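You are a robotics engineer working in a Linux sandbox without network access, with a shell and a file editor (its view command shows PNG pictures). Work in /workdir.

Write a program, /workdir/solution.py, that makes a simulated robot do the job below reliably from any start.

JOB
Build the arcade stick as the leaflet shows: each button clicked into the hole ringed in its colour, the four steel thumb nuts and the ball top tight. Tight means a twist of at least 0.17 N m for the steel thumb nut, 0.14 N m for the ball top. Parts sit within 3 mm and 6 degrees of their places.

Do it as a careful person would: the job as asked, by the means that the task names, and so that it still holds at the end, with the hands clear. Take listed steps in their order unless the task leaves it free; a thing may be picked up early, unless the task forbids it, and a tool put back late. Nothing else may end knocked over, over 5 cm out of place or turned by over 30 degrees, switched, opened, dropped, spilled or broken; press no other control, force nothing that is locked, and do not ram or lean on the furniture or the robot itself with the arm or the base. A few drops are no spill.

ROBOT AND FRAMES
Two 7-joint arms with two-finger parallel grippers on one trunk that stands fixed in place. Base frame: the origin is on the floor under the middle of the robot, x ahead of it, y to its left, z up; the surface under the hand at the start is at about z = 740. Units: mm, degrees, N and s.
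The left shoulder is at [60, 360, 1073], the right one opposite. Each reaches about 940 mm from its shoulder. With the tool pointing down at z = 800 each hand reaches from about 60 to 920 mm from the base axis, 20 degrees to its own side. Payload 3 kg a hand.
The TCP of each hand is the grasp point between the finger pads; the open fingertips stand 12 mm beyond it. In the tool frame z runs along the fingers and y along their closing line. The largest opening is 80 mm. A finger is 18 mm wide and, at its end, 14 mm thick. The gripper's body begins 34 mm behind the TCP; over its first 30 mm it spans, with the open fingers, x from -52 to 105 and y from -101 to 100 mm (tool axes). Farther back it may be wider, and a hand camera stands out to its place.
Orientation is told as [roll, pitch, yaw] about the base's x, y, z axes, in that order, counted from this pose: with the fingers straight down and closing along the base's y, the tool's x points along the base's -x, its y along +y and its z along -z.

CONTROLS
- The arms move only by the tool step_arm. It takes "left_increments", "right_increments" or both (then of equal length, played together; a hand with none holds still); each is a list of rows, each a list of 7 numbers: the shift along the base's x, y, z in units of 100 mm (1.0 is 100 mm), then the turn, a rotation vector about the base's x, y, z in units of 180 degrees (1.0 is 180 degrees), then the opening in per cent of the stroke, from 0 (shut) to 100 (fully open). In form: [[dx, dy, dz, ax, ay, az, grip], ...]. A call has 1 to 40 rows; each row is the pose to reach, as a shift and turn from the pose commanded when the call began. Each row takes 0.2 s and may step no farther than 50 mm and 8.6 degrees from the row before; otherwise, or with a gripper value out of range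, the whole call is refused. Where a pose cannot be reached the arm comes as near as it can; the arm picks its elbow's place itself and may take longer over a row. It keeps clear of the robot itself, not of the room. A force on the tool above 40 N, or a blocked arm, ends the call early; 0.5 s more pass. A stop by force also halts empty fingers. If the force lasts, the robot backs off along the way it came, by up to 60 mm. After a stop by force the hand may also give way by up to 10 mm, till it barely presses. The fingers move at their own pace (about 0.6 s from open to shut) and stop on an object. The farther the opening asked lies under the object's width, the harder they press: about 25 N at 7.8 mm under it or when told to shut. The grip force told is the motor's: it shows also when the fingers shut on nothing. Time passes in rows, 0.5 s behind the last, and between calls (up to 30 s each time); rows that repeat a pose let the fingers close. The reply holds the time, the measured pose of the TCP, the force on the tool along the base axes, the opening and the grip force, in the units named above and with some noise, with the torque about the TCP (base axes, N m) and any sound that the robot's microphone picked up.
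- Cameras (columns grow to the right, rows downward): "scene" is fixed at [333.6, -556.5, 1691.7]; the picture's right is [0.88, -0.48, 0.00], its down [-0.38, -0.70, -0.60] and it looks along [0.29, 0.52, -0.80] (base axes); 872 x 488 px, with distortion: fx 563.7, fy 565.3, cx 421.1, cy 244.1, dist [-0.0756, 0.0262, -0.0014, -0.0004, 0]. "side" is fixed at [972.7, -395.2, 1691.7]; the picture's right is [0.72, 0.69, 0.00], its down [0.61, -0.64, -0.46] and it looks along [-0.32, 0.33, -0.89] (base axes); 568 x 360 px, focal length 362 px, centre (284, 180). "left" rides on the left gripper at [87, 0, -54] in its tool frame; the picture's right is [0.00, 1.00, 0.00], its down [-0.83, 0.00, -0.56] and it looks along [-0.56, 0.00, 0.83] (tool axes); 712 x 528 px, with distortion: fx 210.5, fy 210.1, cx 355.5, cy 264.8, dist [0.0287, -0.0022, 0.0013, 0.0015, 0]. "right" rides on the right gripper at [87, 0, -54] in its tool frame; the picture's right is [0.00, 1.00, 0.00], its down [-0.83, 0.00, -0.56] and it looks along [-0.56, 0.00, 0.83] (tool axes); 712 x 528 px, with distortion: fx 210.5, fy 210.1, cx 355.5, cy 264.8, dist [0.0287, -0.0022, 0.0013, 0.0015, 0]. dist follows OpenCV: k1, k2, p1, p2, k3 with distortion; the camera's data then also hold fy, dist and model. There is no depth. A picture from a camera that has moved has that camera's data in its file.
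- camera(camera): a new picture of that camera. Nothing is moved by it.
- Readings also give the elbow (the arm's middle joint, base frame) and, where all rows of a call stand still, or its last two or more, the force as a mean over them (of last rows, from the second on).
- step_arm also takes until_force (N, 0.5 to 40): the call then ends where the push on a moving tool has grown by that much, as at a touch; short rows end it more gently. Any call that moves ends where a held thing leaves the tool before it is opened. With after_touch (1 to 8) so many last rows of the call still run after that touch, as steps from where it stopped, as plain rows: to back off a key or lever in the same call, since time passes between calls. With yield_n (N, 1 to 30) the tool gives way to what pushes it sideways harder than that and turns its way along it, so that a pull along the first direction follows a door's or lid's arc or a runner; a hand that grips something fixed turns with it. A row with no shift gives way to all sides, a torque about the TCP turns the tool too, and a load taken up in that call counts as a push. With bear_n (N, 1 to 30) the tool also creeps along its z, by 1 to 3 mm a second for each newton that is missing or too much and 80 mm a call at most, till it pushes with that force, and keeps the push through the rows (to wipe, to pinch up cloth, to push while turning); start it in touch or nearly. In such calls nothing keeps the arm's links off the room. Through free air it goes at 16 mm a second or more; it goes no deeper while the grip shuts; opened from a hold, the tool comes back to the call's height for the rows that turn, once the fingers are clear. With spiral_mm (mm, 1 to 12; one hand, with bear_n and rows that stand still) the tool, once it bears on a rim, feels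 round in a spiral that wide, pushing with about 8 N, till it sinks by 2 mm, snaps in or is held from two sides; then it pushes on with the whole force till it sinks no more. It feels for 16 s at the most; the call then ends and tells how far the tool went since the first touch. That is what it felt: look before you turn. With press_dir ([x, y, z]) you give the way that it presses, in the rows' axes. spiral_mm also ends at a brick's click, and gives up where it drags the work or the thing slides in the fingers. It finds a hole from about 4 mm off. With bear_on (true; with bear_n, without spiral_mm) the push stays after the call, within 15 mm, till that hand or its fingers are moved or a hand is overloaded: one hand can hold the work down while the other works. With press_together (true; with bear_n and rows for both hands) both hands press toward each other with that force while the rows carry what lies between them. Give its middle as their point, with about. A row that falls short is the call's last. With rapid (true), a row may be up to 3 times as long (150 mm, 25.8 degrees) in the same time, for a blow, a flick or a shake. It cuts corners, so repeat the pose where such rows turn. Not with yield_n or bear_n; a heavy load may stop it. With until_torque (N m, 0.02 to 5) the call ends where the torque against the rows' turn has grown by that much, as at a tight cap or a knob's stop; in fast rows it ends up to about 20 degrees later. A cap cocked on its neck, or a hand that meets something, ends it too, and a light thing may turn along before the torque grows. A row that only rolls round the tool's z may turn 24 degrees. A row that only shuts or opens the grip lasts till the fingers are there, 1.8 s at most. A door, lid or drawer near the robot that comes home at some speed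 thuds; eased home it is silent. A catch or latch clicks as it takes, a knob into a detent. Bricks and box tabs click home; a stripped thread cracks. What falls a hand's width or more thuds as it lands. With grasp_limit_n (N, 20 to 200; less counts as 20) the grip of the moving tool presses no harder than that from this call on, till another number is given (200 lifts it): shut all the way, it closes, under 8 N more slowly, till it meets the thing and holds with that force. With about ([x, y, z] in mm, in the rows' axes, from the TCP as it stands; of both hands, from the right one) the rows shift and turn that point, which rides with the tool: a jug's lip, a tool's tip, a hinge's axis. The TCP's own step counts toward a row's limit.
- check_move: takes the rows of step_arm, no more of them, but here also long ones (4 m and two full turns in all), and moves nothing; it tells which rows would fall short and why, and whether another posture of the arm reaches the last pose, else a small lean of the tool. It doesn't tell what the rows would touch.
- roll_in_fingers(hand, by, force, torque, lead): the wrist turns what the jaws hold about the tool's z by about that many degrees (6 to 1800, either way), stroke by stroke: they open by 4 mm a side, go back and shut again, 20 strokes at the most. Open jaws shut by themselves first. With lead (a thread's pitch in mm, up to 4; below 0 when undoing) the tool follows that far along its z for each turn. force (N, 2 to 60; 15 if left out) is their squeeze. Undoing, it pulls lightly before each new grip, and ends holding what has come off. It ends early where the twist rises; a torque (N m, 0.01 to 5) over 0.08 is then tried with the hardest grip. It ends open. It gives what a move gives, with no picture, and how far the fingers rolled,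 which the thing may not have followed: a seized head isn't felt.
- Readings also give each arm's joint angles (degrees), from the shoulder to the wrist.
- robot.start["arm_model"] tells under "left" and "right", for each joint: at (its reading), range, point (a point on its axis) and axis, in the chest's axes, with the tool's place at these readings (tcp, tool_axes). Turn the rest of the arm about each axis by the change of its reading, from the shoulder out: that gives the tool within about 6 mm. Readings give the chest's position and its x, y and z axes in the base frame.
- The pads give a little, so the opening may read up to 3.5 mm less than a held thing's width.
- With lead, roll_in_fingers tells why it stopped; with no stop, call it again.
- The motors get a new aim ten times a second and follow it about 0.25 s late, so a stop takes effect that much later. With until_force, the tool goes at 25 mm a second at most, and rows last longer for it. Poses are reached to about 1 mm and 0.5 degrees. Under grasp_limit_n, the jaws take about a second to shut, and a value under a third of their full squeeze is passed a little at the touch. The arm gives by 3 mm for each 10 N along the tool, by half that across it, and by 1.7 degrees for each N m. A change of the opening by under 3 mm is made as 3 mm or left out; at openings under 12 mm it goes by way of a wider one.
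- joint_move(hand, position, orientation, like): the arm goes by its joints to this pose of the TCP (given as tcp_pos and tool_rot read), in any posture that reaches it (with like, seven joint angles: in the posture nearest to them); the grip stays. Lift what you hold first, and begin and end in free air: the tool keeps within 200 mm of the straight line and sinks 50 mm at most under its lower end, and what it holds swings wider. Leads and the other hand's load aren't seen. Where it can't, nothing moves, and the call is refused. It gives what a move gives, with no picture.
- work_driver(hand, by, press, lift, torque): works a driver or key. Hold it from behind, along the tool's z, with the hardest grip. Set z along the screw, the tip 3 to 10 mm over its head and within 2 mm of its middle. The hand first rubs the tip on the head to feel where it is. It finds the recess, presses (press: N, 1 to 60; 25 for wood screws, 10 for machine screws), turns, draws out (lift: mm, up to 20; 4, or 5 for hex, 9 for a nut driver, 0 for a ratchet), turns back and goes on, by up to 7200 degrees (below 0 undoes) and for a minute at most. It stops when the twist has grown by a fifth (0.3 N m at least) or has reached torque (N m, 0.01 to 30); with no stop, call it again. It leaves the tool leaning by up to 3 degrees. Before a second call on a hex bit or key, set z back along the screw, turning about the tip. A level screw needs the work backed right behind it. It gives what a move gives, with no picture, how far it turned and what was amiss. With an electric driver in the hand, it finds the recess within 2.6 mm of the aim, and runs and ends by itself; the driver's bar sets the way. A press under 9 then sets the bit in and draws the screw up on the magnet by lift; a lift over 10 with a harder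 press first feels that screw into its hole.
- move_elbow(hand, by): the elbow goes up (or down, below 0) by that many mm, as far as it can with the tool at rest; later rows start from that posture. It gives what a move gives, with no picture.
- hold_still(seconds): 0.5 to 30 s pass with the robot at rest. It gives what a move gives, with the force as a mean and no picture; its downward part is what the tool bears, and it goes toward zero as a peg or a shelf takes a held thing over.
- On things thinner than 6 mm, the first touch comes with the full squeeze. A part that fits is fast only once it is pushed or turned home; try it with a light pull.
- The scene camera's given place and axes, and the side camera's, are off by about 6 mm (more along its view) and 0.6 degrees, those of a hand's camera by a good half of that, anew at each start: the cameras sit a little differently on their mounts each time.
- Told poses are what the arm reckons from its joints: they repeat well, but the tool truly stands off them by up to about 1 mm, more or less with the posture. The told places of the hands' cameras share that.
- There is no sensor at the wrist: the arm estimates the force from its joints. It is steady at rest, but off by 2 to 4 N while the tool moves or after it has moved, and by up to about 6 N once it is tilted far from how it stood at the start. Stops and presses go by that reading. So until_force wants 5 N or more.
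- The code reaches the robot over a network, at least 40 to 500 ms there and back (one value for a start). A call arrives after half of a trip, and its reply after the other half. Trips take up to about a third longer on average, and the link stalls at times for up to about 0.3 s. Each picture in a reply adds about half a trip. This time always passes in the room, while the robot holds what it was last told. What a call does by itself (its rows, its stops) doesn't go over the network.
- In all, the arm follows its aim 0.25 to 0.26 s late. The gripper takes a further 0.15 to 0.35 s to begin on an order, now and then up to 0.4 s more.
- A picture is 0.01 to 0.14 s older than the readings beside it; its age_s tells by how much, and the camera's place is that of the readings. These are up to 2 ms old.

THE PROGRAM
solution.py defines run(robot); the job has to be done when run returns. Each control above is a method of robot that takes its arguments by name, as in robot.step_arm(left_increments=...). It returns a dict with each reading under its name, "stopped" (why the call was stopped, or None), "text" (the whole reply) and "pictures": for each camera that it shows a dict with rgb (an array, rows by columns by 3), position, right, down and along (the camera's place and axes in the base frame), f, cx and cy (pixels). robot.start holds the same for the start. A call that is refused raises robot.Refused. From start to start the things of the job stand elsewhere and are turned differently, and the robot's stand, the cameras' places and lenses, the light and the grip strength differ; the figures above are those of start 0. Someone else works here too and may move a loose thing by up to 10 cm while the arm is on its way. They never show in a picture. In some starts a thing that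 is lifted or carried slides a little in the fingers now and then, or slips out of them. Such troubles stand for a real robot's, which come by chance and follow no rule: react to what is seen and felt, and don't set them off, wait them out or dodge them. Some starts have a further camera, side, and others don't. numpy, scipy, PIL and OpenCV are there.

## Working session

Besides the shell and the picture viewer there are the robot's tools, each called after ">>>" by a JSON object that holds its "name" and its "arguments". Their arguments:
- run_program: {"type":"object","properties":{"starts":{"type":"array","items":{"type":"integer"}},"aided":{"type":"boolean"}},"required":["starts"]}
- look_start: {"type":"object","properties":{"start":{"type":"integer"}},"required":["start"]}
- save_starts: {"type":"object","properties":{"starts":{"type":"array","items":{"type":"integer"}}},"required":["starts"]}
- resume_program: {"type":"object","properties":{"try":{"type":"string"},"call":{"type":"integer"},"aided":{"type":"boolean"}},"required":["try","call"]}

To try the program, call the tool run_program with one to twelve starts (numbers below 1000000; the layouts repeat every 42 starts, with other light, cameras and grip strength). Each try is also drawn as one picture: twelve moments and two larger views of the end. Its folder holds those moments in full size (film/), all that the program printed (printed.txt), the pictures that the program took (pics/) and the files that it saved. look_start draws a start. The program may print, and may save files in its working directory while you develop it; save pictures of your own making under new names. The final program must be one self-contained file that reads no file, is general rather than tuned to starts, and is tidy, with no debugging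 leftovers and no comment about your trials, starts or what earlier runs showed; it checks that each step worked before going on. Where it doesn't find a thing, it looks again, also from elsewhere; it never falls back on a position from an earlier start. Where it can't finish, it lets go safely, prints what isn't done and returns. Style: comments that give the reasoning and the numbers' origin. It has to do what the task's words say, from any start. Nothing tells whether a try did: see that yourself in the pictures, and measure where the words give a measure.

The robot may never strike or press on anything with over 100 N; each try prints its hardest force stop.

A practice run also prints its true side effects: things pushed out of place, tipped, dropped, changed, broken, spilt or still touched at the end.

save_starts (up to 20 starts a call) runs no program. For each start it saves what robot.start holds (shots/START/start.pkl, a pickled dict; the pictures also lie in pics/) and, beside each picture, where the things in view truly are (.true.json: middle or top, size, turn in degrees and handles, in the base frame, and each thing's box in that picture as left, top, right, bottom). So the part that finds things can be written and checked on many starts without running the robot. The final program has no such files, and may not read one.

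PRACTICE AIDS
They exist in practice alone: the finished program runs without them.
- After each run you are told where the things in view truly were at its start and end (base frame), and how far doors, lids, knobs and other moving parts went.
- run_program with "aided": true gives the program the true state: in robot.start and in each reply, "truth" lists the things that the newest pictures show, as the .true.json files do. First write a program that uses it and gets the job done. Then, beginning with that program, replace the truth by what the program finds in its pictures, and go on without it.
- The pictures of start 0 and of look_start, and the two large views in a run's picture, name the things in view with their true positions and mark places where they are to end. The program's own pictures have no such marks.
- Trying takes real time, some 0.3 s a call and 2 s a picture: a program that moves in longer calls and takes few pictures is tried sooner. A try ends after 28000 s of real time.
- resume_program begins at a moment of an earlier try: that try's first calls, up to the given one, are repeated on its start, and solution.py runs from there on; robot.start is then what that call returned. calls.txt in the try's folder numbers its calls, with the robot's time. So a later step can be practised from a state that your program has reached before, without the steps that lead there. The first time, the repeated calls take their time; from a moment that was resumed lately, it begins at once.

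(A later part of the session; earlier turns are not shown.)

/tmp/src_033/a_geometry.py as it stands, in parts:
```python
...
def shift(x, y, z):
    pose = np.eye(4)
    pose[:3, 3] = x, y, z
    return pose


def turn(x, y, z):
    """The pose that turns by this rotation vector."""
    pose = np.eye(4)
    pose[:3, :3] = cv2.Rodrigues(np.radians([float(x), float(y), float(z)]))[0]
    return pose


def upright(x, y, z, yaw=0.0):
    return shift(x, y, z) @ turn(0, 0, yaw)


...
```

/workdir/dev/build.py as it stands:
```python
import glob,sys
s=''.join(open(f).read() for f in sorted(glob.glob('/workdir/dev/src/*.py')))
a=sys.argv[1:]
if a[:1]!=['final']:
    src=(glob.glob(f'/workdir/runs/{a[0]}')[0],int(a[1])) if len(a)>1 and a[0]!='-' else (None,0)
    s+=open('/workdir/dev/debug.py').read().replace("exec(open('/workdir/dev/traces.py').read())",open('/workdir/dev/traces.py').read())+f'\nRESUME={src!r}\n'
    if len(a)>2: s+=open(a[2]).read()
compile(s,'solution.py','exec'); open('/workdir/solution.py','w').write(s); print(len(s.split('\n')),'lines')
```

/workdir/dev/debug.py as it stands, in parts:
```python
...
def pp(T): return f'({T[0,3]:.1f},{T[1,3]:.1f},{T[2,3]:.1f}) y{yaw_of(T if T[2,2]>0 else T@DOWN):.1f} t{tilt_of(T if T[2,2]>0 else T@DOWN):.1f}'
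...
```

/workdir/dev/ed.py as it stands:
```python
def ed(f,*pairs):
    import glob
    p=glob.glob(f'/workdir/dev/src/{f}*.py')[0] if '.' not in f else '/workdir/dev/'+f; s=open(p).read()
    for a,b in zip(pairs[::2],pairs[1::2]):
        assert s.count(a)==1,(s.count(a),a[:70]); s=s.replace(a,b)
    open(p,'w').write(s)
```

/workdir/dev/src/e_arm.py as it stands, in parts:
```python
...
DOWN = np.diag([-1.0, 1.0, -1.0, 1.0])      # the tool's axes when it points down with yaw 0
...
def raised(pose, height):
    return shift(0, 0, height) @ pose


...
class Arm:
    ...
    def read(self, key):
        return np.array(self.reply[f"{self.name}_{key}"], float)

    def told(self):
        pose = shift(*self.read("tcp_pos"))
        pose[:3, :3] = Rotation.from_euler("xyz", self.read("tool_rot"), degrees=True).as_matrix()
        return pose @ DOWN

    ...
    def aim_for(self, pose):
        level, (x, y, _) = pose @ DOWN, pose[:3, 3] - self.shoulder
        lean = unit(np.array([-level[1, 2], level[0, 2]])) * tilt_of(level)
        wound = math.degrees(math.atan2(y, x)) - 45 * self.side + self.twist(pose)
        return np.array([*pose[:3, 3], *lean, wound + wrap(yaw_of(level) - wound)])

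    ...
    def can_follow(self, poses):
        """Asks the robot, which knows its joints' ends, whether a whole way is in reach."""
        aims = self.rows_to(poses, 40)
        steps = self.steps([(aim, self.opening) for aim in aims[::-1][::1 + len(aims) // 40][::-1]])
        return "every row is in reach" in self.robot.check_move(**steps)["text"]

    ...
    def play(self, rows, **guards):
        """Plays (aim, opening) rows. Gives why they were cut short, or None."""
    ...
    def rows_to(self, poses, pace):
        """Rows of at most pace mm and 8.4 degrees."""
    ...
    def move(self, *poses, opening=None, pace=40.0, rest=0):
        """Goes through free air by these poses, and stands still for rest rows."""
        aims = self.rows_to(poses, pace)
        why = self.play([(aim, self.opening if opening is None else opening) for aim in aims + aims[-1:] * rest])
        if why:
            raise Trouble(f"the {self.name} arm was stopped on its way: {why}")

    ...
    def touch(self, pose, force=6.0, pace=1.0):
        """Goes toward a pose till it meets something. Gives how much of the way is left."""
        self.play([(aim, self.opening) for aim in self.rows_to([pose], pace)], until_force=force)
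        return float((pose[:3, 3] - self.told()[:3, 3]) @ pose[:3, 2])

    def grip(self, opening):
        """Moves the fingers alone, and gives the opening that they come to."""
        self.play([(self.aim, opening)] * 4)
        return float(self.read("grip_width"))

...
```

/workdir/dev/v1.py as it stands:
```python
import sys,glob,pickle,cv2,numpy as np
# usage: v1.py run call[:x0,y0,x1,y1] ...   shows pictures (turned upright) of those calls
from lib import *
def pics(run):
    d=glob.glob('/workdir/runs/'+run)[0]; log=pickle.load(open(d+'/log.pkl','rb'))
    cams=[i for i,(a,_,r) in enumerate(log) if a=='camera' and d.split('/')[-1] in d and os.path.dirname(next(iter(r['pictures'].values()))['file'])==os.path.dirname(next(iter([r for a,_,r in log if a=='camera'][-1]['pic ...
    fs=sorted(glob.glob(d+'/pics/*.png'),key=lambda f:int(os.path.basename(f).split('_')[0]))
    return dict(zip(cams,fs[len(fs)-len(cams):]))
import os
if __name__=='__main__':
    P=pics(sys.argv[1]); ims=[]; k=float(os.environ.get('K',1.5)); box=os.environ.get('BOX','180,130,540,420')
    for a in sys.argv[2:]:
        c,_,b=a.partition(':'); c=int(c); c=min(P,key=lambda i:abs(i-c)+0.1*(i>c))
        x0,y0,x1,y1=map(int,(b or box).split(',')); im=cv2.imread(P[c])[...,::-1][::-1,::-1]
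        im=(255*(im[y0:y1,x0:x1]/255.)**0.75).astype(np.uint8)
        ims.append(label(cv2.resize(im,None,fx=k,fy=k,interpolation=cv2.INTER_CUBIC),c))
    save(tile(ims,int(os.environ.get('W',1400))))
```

```bash
cd /workdir/runs; for s in 7 13 4 20 5; do echo == $s; grep -v -e take_stock -e survey 034_start$s/trace.txt | cut -c1-190 | head -16; done; for s in 41 18 1; do grep -e wood -e elbow -e slid -e 'touch' 034_start$s/trace.txt | cut -c1-130 | head -9; done
```

```text
== 7
44 66s best_grasp board mounting=True none
47 100s best_grasp board mounting=False right cost 3.1 w11.4 at (751.9,-281.4,776.5) y2.8 t1.5 to (380.8,9.5,758.6) y92.8 t3.2
49 105s follow (744.2,-265.8,756.9) y-88.2 t2.4 0.94 True
51 107s follow (744.4,-265.8,756.9) y-89.0 t5.1 0.80 True
54 112s touch left 0.4 (755.6,-281.1,775.3) y2.7 t1.4 F[0.3 0.4 1.2]  
58 116s wood 27912 28486
60 120s can_follow NO left hand would fall short: row 20, 21, 22, 23, 24, 25, 26 (row 20: the arm would meet the other arm; short by 25.0 mm a
61 120s can_follow NO left hand would fall short: row 20, 21, 22, 23, 24, 25, 26 (row 20: the arm would meet the other arm; short by 28.0 mm a
62 120s can_follow NO left hand would fall short: row 20, 21, 22, 23, 24, 25 (row 20: the arm would meet the other arm; short by 41.0 mm and 0
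63 120s can_follow NO left hand would fall short: row 23, 24, 25, 26, 27, 28, 29, 30 (row 23: joint 7 at its end (1 is at the shoulder); short
63 120s pick TROUBLE the board is jammed on the tray, and the other hand can't get there
63 120s mount TROUBLE the board is jammed on the tray, and the other hand can't get there
== 13
49 91s lift_elbow [ -9.  -8.  50. 156.  12.  29. -59.]
70 121s best_grasp board mounting=True right cost 2.5 w34.9 at (738.9,-127.4,770.1) y110.8 t3.0 to (590.0,6.1,766.4) y90.1 t0.1
72 126s follow (739.3,-127.5,758.0) y-69.3 t3.0 0.96 True
74 128s follow (739.7,-127.6,757.4) y-70.0 t3.6 0.84 True
77 133s touch left 0.7 (739.7,-127.0,770.6) y109.7 t3.7 F[1.2 0.  1.2]  
79 135s fit_held [ 0.62  0.06 12.82] [  0.36  -0.07 179.28] 0.48 w34.8 f35.0
81 138s wood 1715 4341
81 138s pick ok
84 144s slid [0.46 0.39 0.07 0.14 0.17 0.13]
84 144s fit_held [ 0.47  0.18 12.78] [ -0.68  -0.08 179.38] 0.54 w34.8 f34.8
84 144s locate (595.3,51.2,740.0) y-89.9 t0.0
86 148s slid [0.15 0.35 0.46 0.31 0.21 0.13]
86 148s fit_held [ 0.43 -0.   15.67] [ -0.67  -0.11 179.39] 0.48 w34.8 f34.5
86 148s locate (595.5,50.8,740.2) y-89.9 t0.0
89 151s touch left 14.8 (590.4,6.4,781.6) y89.4 t0.4 F[-0.9 -1.7  2.1] stop 
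93 156s touch left 14.2 (590.3,4.1,781.0) y89.5 t0.5 F[ 0.  -1.3  2.8] stop 
== 4
49 94s lift_elbow [-16.  -0.  60. 150.   0.  30. -46.]
68 118s best_grasp board mounting=True none
70 135s best_grasp board mounting=False right cost 6.0 w36.6 at (727.8,-81.0,758.8) y17.9 t2.1 to (373.7,141.4,758.7) y107.9 t2.1
72 140s follow (746.4,-71.9,750.4) y-158.3 t21.9 0.93 True
74 143s follow (746.4,-71.9,750.4) y-158.4 t20.7 0.80 True
77 149s touch left 5.0 (728.5,-80.3,763.6) y17.7 t2.2 F[-0.1  1.   0.8] stop 
77 149s pick TROUBLE the fingers met something on their way down to the board
77 149s mount TROUBLE the fingers met something on their way down to the board
== 20
44 76s best_grasp board mounting=True none
47 112s best_grasp board mounting=False right cost 5.3 w34.5 at (769.0,-244.7,762.2) y15.7 t5.5 to (413.6,-35.7,757.6) y105.5 t6.1
49 117s follow (785.6,-242.5,743.9) y174.3 t11.3 1.00 True
51 121s follow (785.6,-242.5,743.5) y174.4 t11.2 0.95 True
54 126s touch left -0.1 (770.6,-243.9,761.0) y15.8 t5.6 F[-0.7  0.4  2.5]  
58 130s wood 6526 7432
59 132s pick TROUBLE the board is jammed on the tray, and the other hand can't get there
59 132s mount TROUBLE the board is jammed on the tray, and the other hand can't get there
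== 5
44 76s best_grasp board mounting=True none
45 76s best_grasp board mounting=False left cost 3.9 w43.4 at (781.6,19.6,772.3) y-0.3 t15.8 to (408.4,72.6,756.6) y-60.2 t15.3
48 112s follow (796.7,18.5,754.9) y-91.6 t0.6 0.94 True
50 115s follow (796.9,18.6,754.5) y-91.6 t0.3 0.85 True
53 120s touch left 0.3 (783.3,18.7,771.7) y-0.3 t15.9 F[ 0.4 -2.  -0.1]  
55 122s pick ok
59 136s touch left 7.8 (408.7,72.3,756.8) y-60.5 t15.5 F[ 1.1 -1.3  2.4] stop 
60 138s put_down ok
61 138s best_grasp board mounting=True left cost 1.8 w34.9 at (415.5,60.7,752.6) y-151.7 t0.0 to (640.2,-44.4,766.2) y-89.9 t0.0
64 144s follow (415.4,61.2,739.9) y-151.4 t0.0 0.96 True
66 148s follow (415.2,60.7,738.3) y-151.2 t1.2 0.84 True
68 153s touch left 1.6 (415.2,60.4,752.5) y-151.0 t1.1 F[-1.1 -1.   0.6] stop 
68 153s pick TROUBLE the fingers met something on their way down to the board
68 153s mount TROUBLE the fingers met something on their way down to the board
54 124s touch left 0.3 (709.1,-134.4,763.6) y-1.0 t4.0 F[ 0.7 -0.2  0.6]  
58 128s wood 5961 14050
62 143s touch left 8.3 (370.5,131.4,757.6) y118.6 t5.2 F[ 0.3  0.2 -0.9] stop 
66 148s lift_elbow [ 38.  36.  19. 116. -28.  35. -40.]
73 161s touch left 0.4 (364.1,138.9,753.2) y-150.7 t1.3 F[ 0.6 -0.3  0.2] stop 
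78 171s slid [0.69 0.69 0.17 0.12 0.13 0.2 ]
80 175s slid [0.75 0.69 0.1  0.15 0.17 0.18]
83 180s touch left 3.1 (589.5,-42.4,766.8) y89.6 t0.5 F[ 0.  -1.1  0.8] stop 
102 143s touch left 0.3 (781.8,-28.8,760.5) y-168.6 t12.1 F[ 0.3 -0.2  0.5]  
108 160s touch left 5.3 (393.5,189.7,756.8) y-108.6 t12.3 F[ 0.2 -0.7  0.9] stop 
118 177s touch left 0.4 (416.7,199.4,752.7) y-154.9 t0.8 F[-0.4  1.5  2.9]  
123 185s slid [0.83 0.83 0.14 0.09 0.18 0.24]
125 190s slid [0.73 0.7  0.16 0.05 0.23 0.25]
127 195s touch left 2.6 (640.7,55.5,767.3) y-90.4 t0.1 F[0.1 1.3 1.4] stop 
52 118s touch left 0.4 (727.3,98.0,762.3) y-12.4 t4.1 F[-2.  -0.4  1. ]  
58 134s touch left 6.9 (359.6,213.7,755.6) y-72.7 t4.2 F[-0.7  0.1 -1.3] stop 
68 149s touch left 0.3 (363.9,200.9,752.8) y-72.7 t0.5 F[-2.6 -0.6  1.4]  
73 157s slid [0.84 0.84 0.17 0.17 0.07 0.28]
75 161s slid [0.84 0.84 0.1  0.05 0.2  0.23]
78 166s touch left 3.9 (590.0,55.8,767.3) y-89.8 t0.7 F[-0.4  0.5  1.1] stop 
```

```bash
cd /workdir/dev; export K=1.1 BOX=150,110,570,420; python3 v1.py 034_start13 72 74 79 81 84 86; cp ../pics/m.png /tmp/a.png; python3 v1.py 034_start20 49 56 58;  cp ../pics/m.png /tmp/b.png; python3 v1.py 034_start4 26 72 74; python3 -c "
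import cv2,numpy as np
cv2.imwrite('/workdir/pics/m.png',np.vstack([cv2.imread(f) for f in ('/tmp/a.png','/tmp/b.png','/workdir/pics/m.png')]))"
```

```text
(no output)
```

View /workdir/pics/m.png

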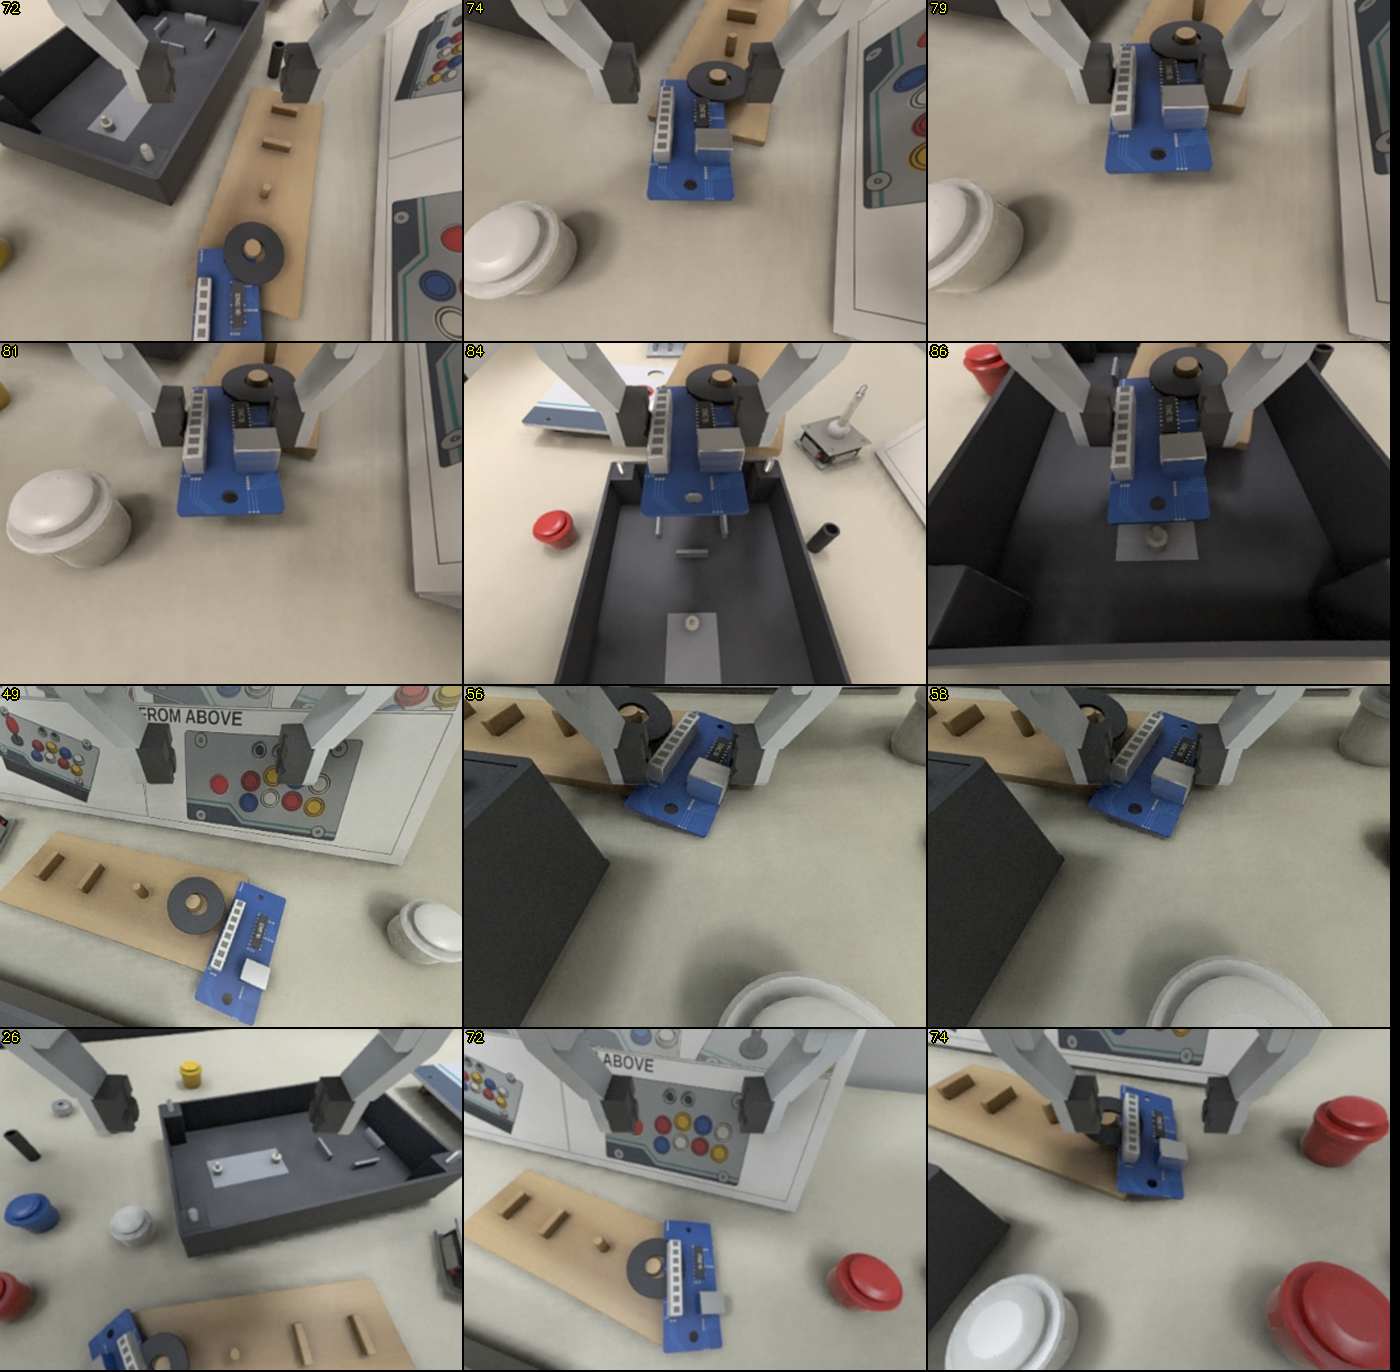

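```bash
cd /workdir/dev; cat > x4.py <<'E'

def _run(robot):
    robot=robot.r
    st=dict(robot.start); st['pictures']={h:robot.camera(camera=h)['pictures'][h] for h in ('left','right')}
    class R:
        start=st
        def __getattr__(s,n): return getattr(robot,n)
    r,l=Arm(R(),'right'),Arm(R(),'left'); r.opening=0
    print(pp(r.pose),pp(l.pose))
    T=upright(354,190,752+12,-90)@DOWN
    for lean in (0,10,20):
        T=upright(354,190,746,-90)@turn(0,-lean,0)@shift(0,0,13)@DOWN
        ok=l.can_follow([raised(T,120),T]); print(lean,ok,pp(T),T[:3,2],T[:3,0])
        if ok: break
    l.move(raised(T,120),raised(T,10),opening=0,rest=2)
    l.touch(raised(T,-12),force=20); print('press',l.read('tcp_pos'),l.read('contact_force'))
    s=r.pose
    for d in (2,4,6,9,12,15,18,22,26):
        r.move(shift(0,-d,0.5)@s,pace=1.5,rest=2); print(d,r.read('tcp_pos'),r.read('contact_force'),r.read('grip_width'))
    robot.camera(camera='right')
E
python3 build.py - 0 x4.py
```

```text
1729 lines
```

>>> {"name": "resume_program", "arguments": {"try": "runs/033_start7", "call": 77}}

```text
start 7: the program ran to its end; ended at 171 s after 15 calls; force stops 1, the hardest at 40 N; side effects: as encoder is still touched; picture: runs/035_start7/film.png
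truly, at the start (base frame, mm): lever unit middle [751.0, 30.0, 780.0], turned -176.0 degrees; encoder board middle [744.0, -265.0, 762.0], turned -88.0 degrees; shaft sleeve middle [776.0, -420.0, 757.0], turned 64.0 degrees; dust washer middle [734.0, -230.0, 758.0], turned -90.0 degrees; control panel middle [625.0, 170.0, 768.0], turned 0.0 degrees; steel thumb nut middle [539.0, -391.0, 746.0], turned 18.0 degrees; steel thumb nut middle [551.0, -264.0, 746.0], turned 164.0 degrees; steel thumb nut middle [800.0, -375.0, 746.0], turned 65.0 degrees; steel thumb nut middle [878.0, -429.0, 746.0], turned 43.0 degrees; red arcade button middle [586.0, -317.0, 755.0], turned -41.0 degrees; yellow arcade button middle [567.0, -505.0, 755.0], turned -57.0 degrees; blue arcade button middle [434.0, -373.0, 755.0], turned 139.0 degrees; white arcade button middle [362.0, -443.0, 755.0], turned 13.0 degrees; blue arcade button middle [382.0, -143.0, 755.0], turned 16.0 degrees; white arcade button middle [803.0, -493.0, 755.0], turned 84.0 degrees; red arcade button middle [452.0, -203.0, 755.0], turned -11.0 degrees
truly, at the end (base frame, mm): lever unit middle [751.0, 30.0, 780.0], turned -176.0 degrees; encoder board middle [365.0, -26.0, 764.0], turned -88.0 degrees; shaft sleeve middle [776.0, -420.0, 757.0], turned 64.0 degrees; dust washer middle [356.0, 9.0, 760.0], turned -89.0 degrees; control panel middle [625.0, 170.0, 768.0], turned 0.0 degrees; steel thumb nut middle [539.0, -391.0, 746.0], turned 18.0 degrees; steel thumb nut middle [551.0, -264.0, 746.0], turned 164.0 degrees; steel thumb nut middle [800.0, -375.0, 746.0], turned 65.0 degrees; steel thumb nut middle [878.0, -429.0, 746.0], turned 43.0 degrees; red arcade button middle [586.0, -317.0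, 755.0], turned -41.0 degrees; yellow arcade button middle [567.0, -505.0, 755.0], turned -57.0 degrees; blue arcade button middle [434.0, -373.0, 755.0], turned 139.0 degrees; white arcade button middle [362.0, -443.0, 755.0], turned 13.0 degrees; blue arcade button middle [382.0, -143.0, 755.0], turned 16.0 degrees; white arcade button middle [803.0, -493.0, 755.0], turned 84.0 degrees; red arcade button middle [452.0, -203.0, 755.0], turned -11.0 degrees
(365.2,0.4,768.0) y92.0 t1.5 (330.2,559.8,1080.4) y-0.1 t0.1
0 True (354.0,190.0,759.0) y-90.0 t0.0 [ 0.  0. -1.] [-0.  1.  0.]
press [352.6 189.9 758.3] [1.1 0.4 0.3]
2 [364.8  -1.5 770. ] [-0.5 -0.6  7.5] 34.8
4 [365.4  -4.1 770. ] [ 0.3 -1.1  2.9] 34.8
6 [365.4  -5.6 770.1] [-1.7 -0.7  3.6] 34.8
9 [364.6  -8.5 770. ] [ 0.1 -0.3 -0.1] 34.8
12 [365.  -11.9 770. ] [ 0.6 -1.   0.5] 34.8
15 [365.1 -14.3 770.1] [-0.4  0.4  0.7] 34.8
18 [365.2 -17.3 769.9] [ 0.8 -0.6  1.2] 34.8
22 [365.2 -22.1 769.9] [0.3 1.2 1.3] 34.8
26 [365.6 -25.7 770. ] [0.4 1.7 0.2] 34.8
calls 1 real 16 cpu 1
```

```bash
cd /workdir/runs/035_start7; ls . pics; tail -18 calls.txt | cut -c1-250
```

```text
.:
calls.txt
film
film.png
log.pkl
pics
printed.txt
solution.py
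trace.txt

pics:
097_left.json
097_left.png
098_right.json
098_right.png
113_right.json
113_right.png
75 145.4 s step_arm
76 148.2 s step_arm
77 150.0 s step_arm
78 150.1 s camera
79 150.2 s camera
80 150.4 s check_move
81 154.2 s step_arm
82 158.0 s step_arm
83 159.3 s step_arm
84 160.7 s step_arm
85 162.1 s step_arm
86 163.5 s step_arm
87 164.9 s step_arm
88 166.3 s step_arm
89 167.8 s step_arm
90 169.4 s step_arm
91 171.0 s step_arm
92 171.1 s camera
```

View /workdir/runs/035_start7/film.png

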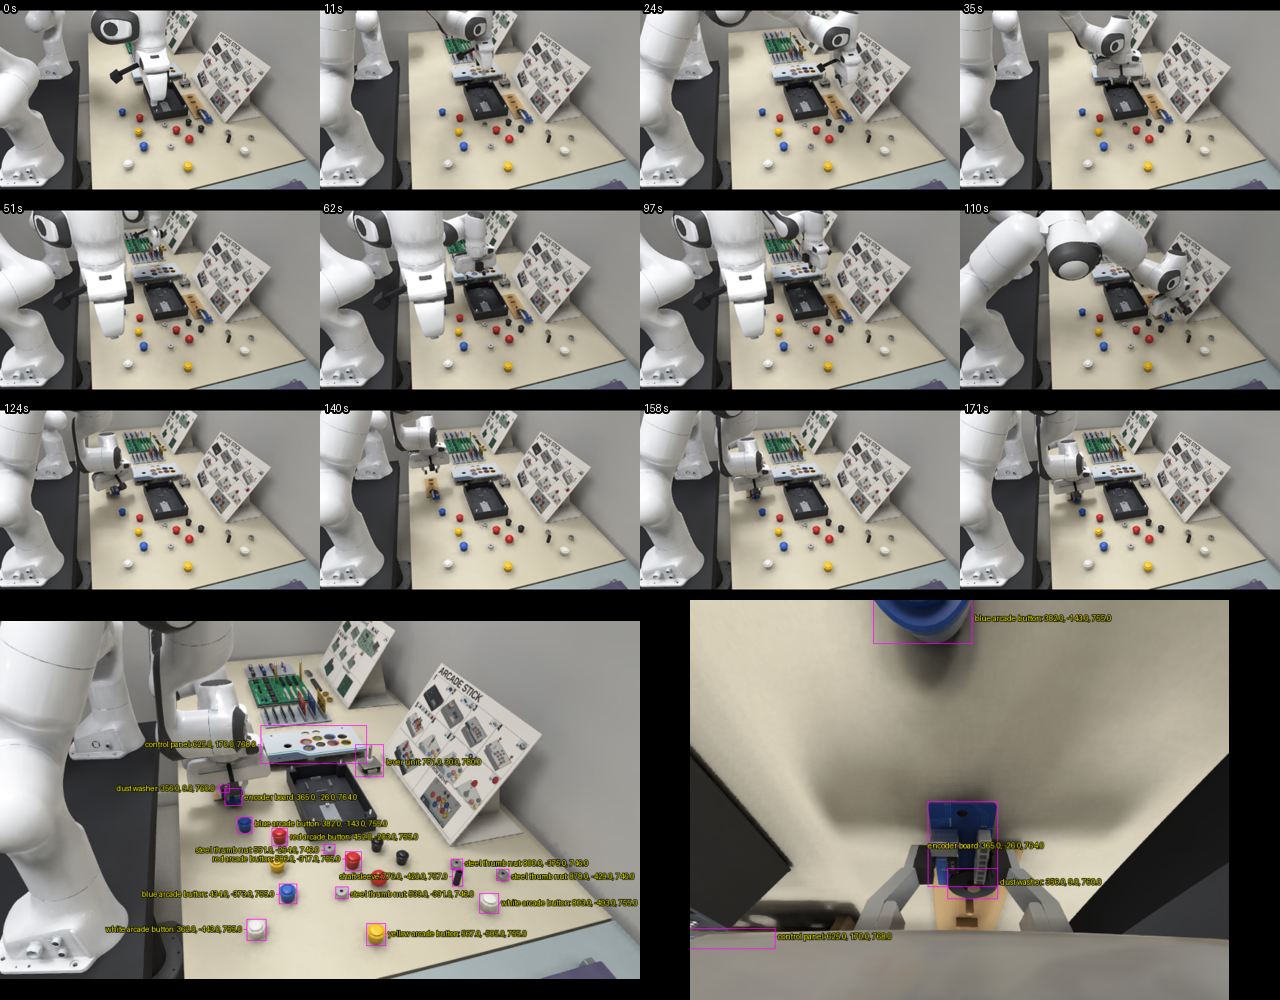

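```bash
cd /workdir/dev; python3 - <<'E'
from ed import ed
ed('x4.py','''    l.touch(raised(T,-12),force=20); print(''','''    l.touch(raised(T,-12),force=6); print(l.reply['text'][:300],l.read('tcp_pos'),r.told()[:3,3])
    l.play([(l.aim,0)]*10,bear_n=22,bear_on=True); print(l.reply['text'][:200],l.reply['right_contact_force']); print(''')
E
python3 build.py - 0 x4.py
```

```text
1730 lines
```

>>> {"name": "resume_program", "arguments": {"try": "runs/033_start7", "call": 77}}

```text
start 7: the program ran to its end; ended at 172 s after 16 calls; force stops 2, the hardest at 40 N; side effects: as encoder is still touched; picture: runs/036_start7/film.png
truly, at the start (base frame, mm): lever unit middle [751.0, 30.0, 780.0], turned -176.0 degrees; encoder board middle [744.0, -265.0, 762.0], turned -88.0 degrees; shaft sleeve middle [776.0, -420.0, 757.0], turned 64.0 degrees; dust washer middle [734.0, -230.0, 758.0], turned -90.0 degrees; control panel middle [625.0, 170.0, 768.0], turned 0.0 degrees; steel thumb nut middle [539.0, -391.0, 746.0], turned 18.0 degrees; steel thumb nut middle [551.0, -264.0, 746.0], turned 164.0 degrees; steel thumb nut middle [800.0, -375.0, 746.0], turned 65.0 degrees; steel thumb nut middle [878.0, -429.0, 746.0], turned 43.0 degrees; red arcade button middle [586.0, -317.0, 755.0], turned -41.0 degrees; yellow arcade button middle [567.0, -505.0, 755.0], turned -57.0 degrees; blue arcade button middle [434.0, -373.0, 755.0], turned 139.0 degrees; white arcade button middle [362.0, -443.0, 755.0], turned 13.0 degrees; blue arcade button middle [382.0, -143.0, 755.0], turned 16.0 degrees; white arcade button middle [803.0, -493.0, 755.0], turned 84.0 degrees; red arcade button middle [452.0, -203.0, 755.0], turned -11.0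 degrees
truly, at the end (base frame, mm): lever unit middle [751.0, 30.0, 780.0], turned -176.0 degrees; encoder board middle [365.0, -25.0, 765.0], turned -88.0 degrees; shaft sleeve middle [776.0, -420.0, 757.0], turned 64.0 degrees; dust washer middle [356.0, 10.0, 760.0], turned -89.0 degrees; control panel middle [625.0, 170.0, 768.0], turned 0.0 degrees; steel thumb nut middle [539.0, -391.0, 746.0], turned 18.0 degrees; steel thumb nut middle [551.0, -264.0, 746.0], turned 164.0 degrees; steel thumb nut middle [800.0, -375.0, 746.0], turned 65.0 degrees; steel thumb nut middle [878.0, -429.0, 746.0], turned 43.0 degrees; red arcade button middle [586.0, -317.0, 755.0], turned -41.0 degrees; yellow arcade button middle [567.0, -505.0, 755.0], turned -57.0 degrees; blue arcade button middle [434.0, -373.0, 755.0], turned 139.0 degrees; white arcade button middle [362.0, -443.0, 755.0], turned 13.0 degrees; blue arcade button middle [382.0, -143.0, 755.0], turned 16.0 degrees; white arcade button middle [803.0, -493.0, 755.0], turned 84.0 degrees; red arcade button middle [452.0, -203.0, 755.0], turned -11.0 degrees
(365.2,0.4,768.0) y92.0 t1.5 (330.2,559.8,1080.4) y-0.1 t0.1
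0 True (354.0,190.0,759.0) y-90.0 t0.0 [ 0.  0. -1.] [-0.  1.  0.]
time_s: 157.4
left_tcp_pos: [353.5, 189.7, 758.5]
left_tool_rot: [0.0, 0.0, -90.1]
left_contact_force: [0.2, 0.0, 6.1]
left_moment: [0.09, 0.23, 0.12]
left_grip_width: 3.8
left_finger_force: 0.0
left_joint angles: [13.4, 18.5, 5.6, 159.9, -46.2, 2.4, -25.3]
left_elbow: [232.1, 311.1, 1346.9]
right_t [353.5 189.7 758.5] [365.2   0.4 768. ]
time_s: 158.3
left_tcp_pos: [353.4, 189.6, 758.4]
left_tool_rot: [0.0, -0.1, -90.1]
left_contact_force: [1.1, -1.1, -0.4]
left_mean force: [-0.94, 2.31, 10.29]
left_moment: [0.12, 0.25, -0.07]
left_gr [1.0, 0.0, 2.0]
press [353.4 189.6 758.4] [ 1.1 -1.1 -0.4]
2 [365.1  -2.2 769.7] [ 1.3 -0.7  0.3] 34.8
4 [365.   -3.3 769.7] [-0.5 -0.1  2.6] 34.8
6 [365.   -5.7 769.7] [-0.9  1.2  1.5] 34.8
9 [365.1  -8.4 769.8] [-1.6 -1.   4.3] 34.8
12 [364.9 -11.7 769.7] [ 0.   1.6 -0.1] 34.8
15 [365.4 -14.  769.9] [-1.7 -1.1  5.5] 34.8
18 [365.6 -17.5 769.9] [-0.8 -0.8  1.5] 34.8
22 [365.2 -21.6 769.6] [-0.7  0.5  2. ] 34.8
26 [365.1 -25.5 770.5] [ 0.3 -0.2 -1.3] 34.8
calls 1 real 17 cpu 1
```

```bash
cd /workdir/dev; python3 - <<'E'
from ed import ed
ed('x4.py',"print(l.reply['text'][:300],l.read('tcp_pos'),r.told()[:3,3])","print(l.reply['stopped'])","print(l.reply['text'][:200],l.reply['right_contact_force']);","print(l.reply['stopped'],l.reply['text'][-300:]);",
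"upright(354,190,746,-90)@turn(0,-lean,0)","upright(354,190,746,-90)@turn(0,lean,0)","for lean in (0,10,20):","for lean in (-20,):")
E
python3 build.py - 0 x4.py
```

```text
1730 lines
```

>>> {"name": "resume_program", "arguments": {"try": "runs/033_start7", "call": 77}}

```text
start 7: the program ran to its end; ended at 169 s after 12 calls; force stops 0; side effects: as rest is still touched; as encoder is still touched; picture: runs/037_start7/film.png
truly, at the start (base frame, mm): lever unit middle [751.0, 30.0, 780.0], turned -176.0 degrees; encoder board middle [744.0, -265.0, 762.0], turned -88.0 degrees; shaft sleeve middle [776.0, -420.0, 757.0], turned 64.0 degrees; dust washer middle [734.0, -230.0, 758.0], turned -90.0 degrees; control panel middle [625.0, 170.0, 768.0], turned 0.0 degrees; steel thumb nut middle [539.0, -391.0, 746.0], turned 18.0 degrees; steel thumb nut middle [551.0, -264.0, 746.0], turned 164.0 degrees; steel thumb nut middle [800.0, -375.0, 746.0], turned 65.0 degrees; steel thumb nut middle [878.0, -429.0, 746.0], turned 43.0 degrees; red arcade button middle [586.0, -317.0, 755.0], turned -41.0 degrees; yellow arcade button middle [567.0, -505.0, 755.0], turned -57.0 degrees; blue arcade button middle [434.0, -373.0, 755.0], turned 139.0 degrees; white arcade button middle [362.0, -443.0, 755.0], turned 13.0 degrees; blue arcade button middle [382.0, -143.0, 755.0], turned 16.0 degrees; white arcade button middle [803.0, -493.0, 755.0], turned 84.0 degrees; red arcade button middle [452.0, -203.0, 755.0], turned -11.0 degrees
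truly, at the end (base frame, mm): lever unit middle [751.0, 30.0, 780.0], turned -176.0 degrees; encoder board middle [363.0, -6.0, 764.0], turned -89.0 degrees; shaft sleeve middle [776.0, -420.0, 757.0], turned 64.0 degrees; dust washer middle [354.0, 28.0, 758.0], turned -91.0 degrees; control panel middle [625.0, 170.0, 768.0], turned 0.0 degrees; steel thumb nut middle [539.0, -391.0, 746.0], turned 18.0 degrees; steel thumb nut middle [551.0, -264.0, 746.0], turned 164.0 degrees; steel thumb nut middle [800.0, -375.0, 746.0], turned 65.0 degrees; steel thumb nut middle [878.0, -429.0, 746.0], turned 43.0 degrees; red arcade button middle [586.0, -317.0, 755.0], turned -41.0 degrees; yellow arcade button middle [567.0, -505.0, 755.0], turned -57.0 degrees; blue arcade button middle [434.0, -373.0, 755.0], turned 139.0 degrees; white arcade button middle [362.0, -443.0, 755.0], turned 13.0 degrees; blue arcade button middle [382.0, -143.0, 755.0], turned 16.0 degrees; white arcade button middle [803.0, -493.0, 755.0], turned 84.0 degrees; red arcade button middle [452.0, -203.0, 755.0], turned -11.0 degrees
(365.2,0.4,768.0) y92.0 t1.5 (330.2,559.8,1080.4) y-0.1 t0.1
-20 True (354.0,194.4,758.2) y-90.0 t20.0 [ 0.   -0.34 -0.94] [-0.    0.94 -0.34]
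stopped in row 10 (left hand): the force on the tool changed by as much as was asked; the commanded pose now lies on the row's line, as far along as the tool got
None .8
right_finger_force: 44.6
right_joint angles: [10.2, 30.9, 33.1, 136.8, -47.6, 24.6, -7.2]
right_elbow: [270.0, -276.2, 1309.1]
left joints allow a turn about the tool's z of: [50.0, -360.0]
chest position: [-0.4, -0.1, 1073.0]
chest axes: [[1.0, 0.0, 0.0004], [0.0, 1.0, 0.0], [-0.0004, 0.0, 1.0]]
press [353.7 194.3 759.9] [-3.6  6.5 19.2]
2 [364.8  -0.6 768.9] [0.8 2.2 0.8] 34.8
4 [364.6  -1.7 768.8] [-1.1  3.5  2.1] 34.8
6 [364.4  -3.3 768.7] [-0.3  5.   1.4] 34.8
9 [364.4  -4.8 768.7] [ 2.  11.8  2.1] 34.8
12 [363.9  -7.  769.5] [ 2.2 13.8  2.2] 34.8
^^^^^^^^^^
  File "solution.py", line 895, in move
    raise Trouble(f"the {self.name} arm was stopped on its way: {why}")
<run_path>.Trouble: the right arm was stopped on its way: the arm fell short

calls 1 real 15 cpu 1
```

```bash
cd /workdir/dev; python3 - <<'E'
s=open('x4.py').read()
s=s[:s.index('    s=r.pose')]+'''    r.grip(46); r.move(raised(r.pose,25),pace=8)
    T=upright(365,-27,758,92)@turn(0,-15,0)@shift(0,0,13)@DOWN
    r.move(raised(T,20),opening=0,rest=3); robot.camera(camera='right')
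    for d in (0,2,4,6,9,12,15,18,20):
        r.play([(a,0) for a in r.rows_to([raised(T,-d)],1.5)]*1+[(r.aim_for(raised(T,-d)),0)]*2); print(d,r.read('tcp_pos'),r.read('contact_force'),r.reply['stopped'])
    robot.camera(camera='right'); r.move(raised(T,25),opening=50,pace=3,rest=3); robot.camera(camera='right')
'''
open('x4.py','w').write(s.replace("print(l.reply['stopped'],l.reply['text'][-300:]);",""))
E
python3 build.py - 0 x4.py
```

```text
1732 lines
```

>>> {"name": "resume_program", "arguments": {"try": "runs/033_start7", "call": 77}}

```text
start 7: the program ran to its end; ended at 179 s after 22 calls; force stops 9, the hardest at 47 N; side effects: none; picture: runs/038_start7/film.png
truly, at the start (base frame, mm): lever unit middle [751.0, 30.0, 780.0], turned -176.0 degrees; encoder board middle [744.0, -265.0, 762.0], turned -88.0 degrees; shaft sleeve middle [776.0, -420.0, 757.0], turned 64.0 degrees; dust washer middle [734.0, -230.0, 758.0], turned -90.0 degrees; control panel middle [625.0, 170.0, 768.0], turned 0.0 degrees; steel thumb nut middle [539.0, -391.0, 746.0], turned 18.0 degrees; steel thumb nut middle [551.0, -264.0, 746.0], turned 164.0 degrees; steel thumb nut middle [800.0, -375.0, 746.0], turned 65.0 degrees; steel thumb nut middle [878.0, -429.0, 746.0], turned 43.0 degrees; red arcade button middle [586.0, -317.0, 755.0], turned -41.0 degrees; yellow arcade button middle [567.0, -505.0, 755.0], turned -57.0 degrees; blue arcade button middle [434.0, -373.0, 755.0], turned 139.0 degrees; white arcade button middle [362.0, -443.0, 755.0], turned 13.0 degrees; blue arcade button middle [382.0, -143.0, 755.0], turned 16.0 degrees; white arcade button middle [803.0, -493.0, 755.0], turned 84.0 degrees; red arcade button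 middle [452.0, -203.0, 755.0], turned -11.0 degrees
truly, at the end (base frame, mm): lever unit middle [751.0, 30.0, 780.0], turned -176.0 degrees; encoder board middle [385.0, 11.0, 763.0], turned -84.0 degrees; shaft sleeve middle [776.0, -420.0, 757.0], turned 64.0 degrees; dust washer middle [373.0, 45.0, 758.0], turned -86.0 degrees; control panel middle [625.0, 170.0, 768.0], turned 0.0 degrees; steel thumb nut middle [539.0, -391.0, 746.0], turned 18.0 degrees; steel thumb nut middle [551.0, -264.0, 746.0], turned 164.0 degrees; steel thumb nut middle [800.0, -375.0, 746.0], turned 65.0 degrees; steel thumb nut middle [878.0, -429.0, 746.0], turned 43.0 degrees; red arcade button middle [586.0, -317.0, 755.0], turned -41.0 degrees; yellow arcade button middle [567.0, -505.0, 755.0], turned -57.0 degrees; blue arcade button middle [434.0, -373.0, 755.0], turned 139.0 degrees; white arcade button middle [362.0, -443.0, 755.0], turned 13.0 degrees; blue arcade button middle [382.0, -143.0, 755.0], turned 16.0 degrees; white arcade button middle [803.0, -493.0, 755.0], turned 84.0 degrees; red arcade button middle [452.0, -203.0, 755.0], turned -11.0 degrees
(365.2,0.4,768.0) y92.0 t1.5 (330.2,559.8,1080.4) y-0.1 t0.1
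-20 True (354.0,194.4,758.2) y-90.0 t20.0 [ 0.   -0.34 -0.94] [-0.    0.94 -0.34]
stopped in row 10 (left hand): the force on the tool changed by as much as was asked; the commanded pose now lies on the row's line, as far along as the tool got
press [354.2 194.2 760. ] [-2.4  5.2 27.5]
0 [364.7 -31.4 783.2] [ 0.4 -1.5  1.6] stopped in row 12 (right hand): the force on the tool passed its limit at 40 N (the readings are from after the stop); the commanded pose is now the measured one
2 [365.4 -31.5 781.8] [-0.1  1.5  2.1] stopped in row 5 (right hand): the force on the tool passed its limit at 40 N (the readings are from after the stop); the commanded pose is now the measured one
4 [366.  -32.  781.7] [0.5 2.3 3.6] stopped in row 5 (right hand): the force on the tool passed its limit at 40 N (the readings are from after the stop); the commanded pose is now the measured one
6 [365.6 -32.9 777.8] [ 1.1 -0.4  1.2] stopped in row 5 (right hand): the force on the tool passed its limit at 40 N (the readings are from after the stop); the commanded pose is now the measured one
9 [364.5 -32.9 777.7] [ 0.2 -0.7  2.3] stopped in row 1 (left hand): the force on the tool passed its limit at 40 N (the readings are from after the stop); the commanded pose is now the measured one
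12 [364.5 -32.4 776.7] [0.6 0.4 3.1] stopped in row 5 (right hand): the force on the tool passed its limit at 47 N (the readings are from after the stop); the commanded pose is now the measured one
15 [365.9 -29.  775.6] [2.2 2.7 7.7] stopped in row 1 (right hand): the force on the tool passed its limit at 40 N (the readings are from after the stop); the commanded pose is now the measured one
18 [363.8 -30.3 776. ] [ 1.5 -0.8  2.5] stopped in row 1 (right hand): the force on the tool passed its limit at 40 N (the readings are from after the stop); the commanded pose is now the measured one
20 [362.8 -30.3 776. ] [ 0.9 -0.8  2.6] stopped in row 1 (right hand): the force on the tool passed its limit at 42 N (the readings are from after the stop); the commanded pose is now the measured one
calls 1 real 22 cpu 1
```

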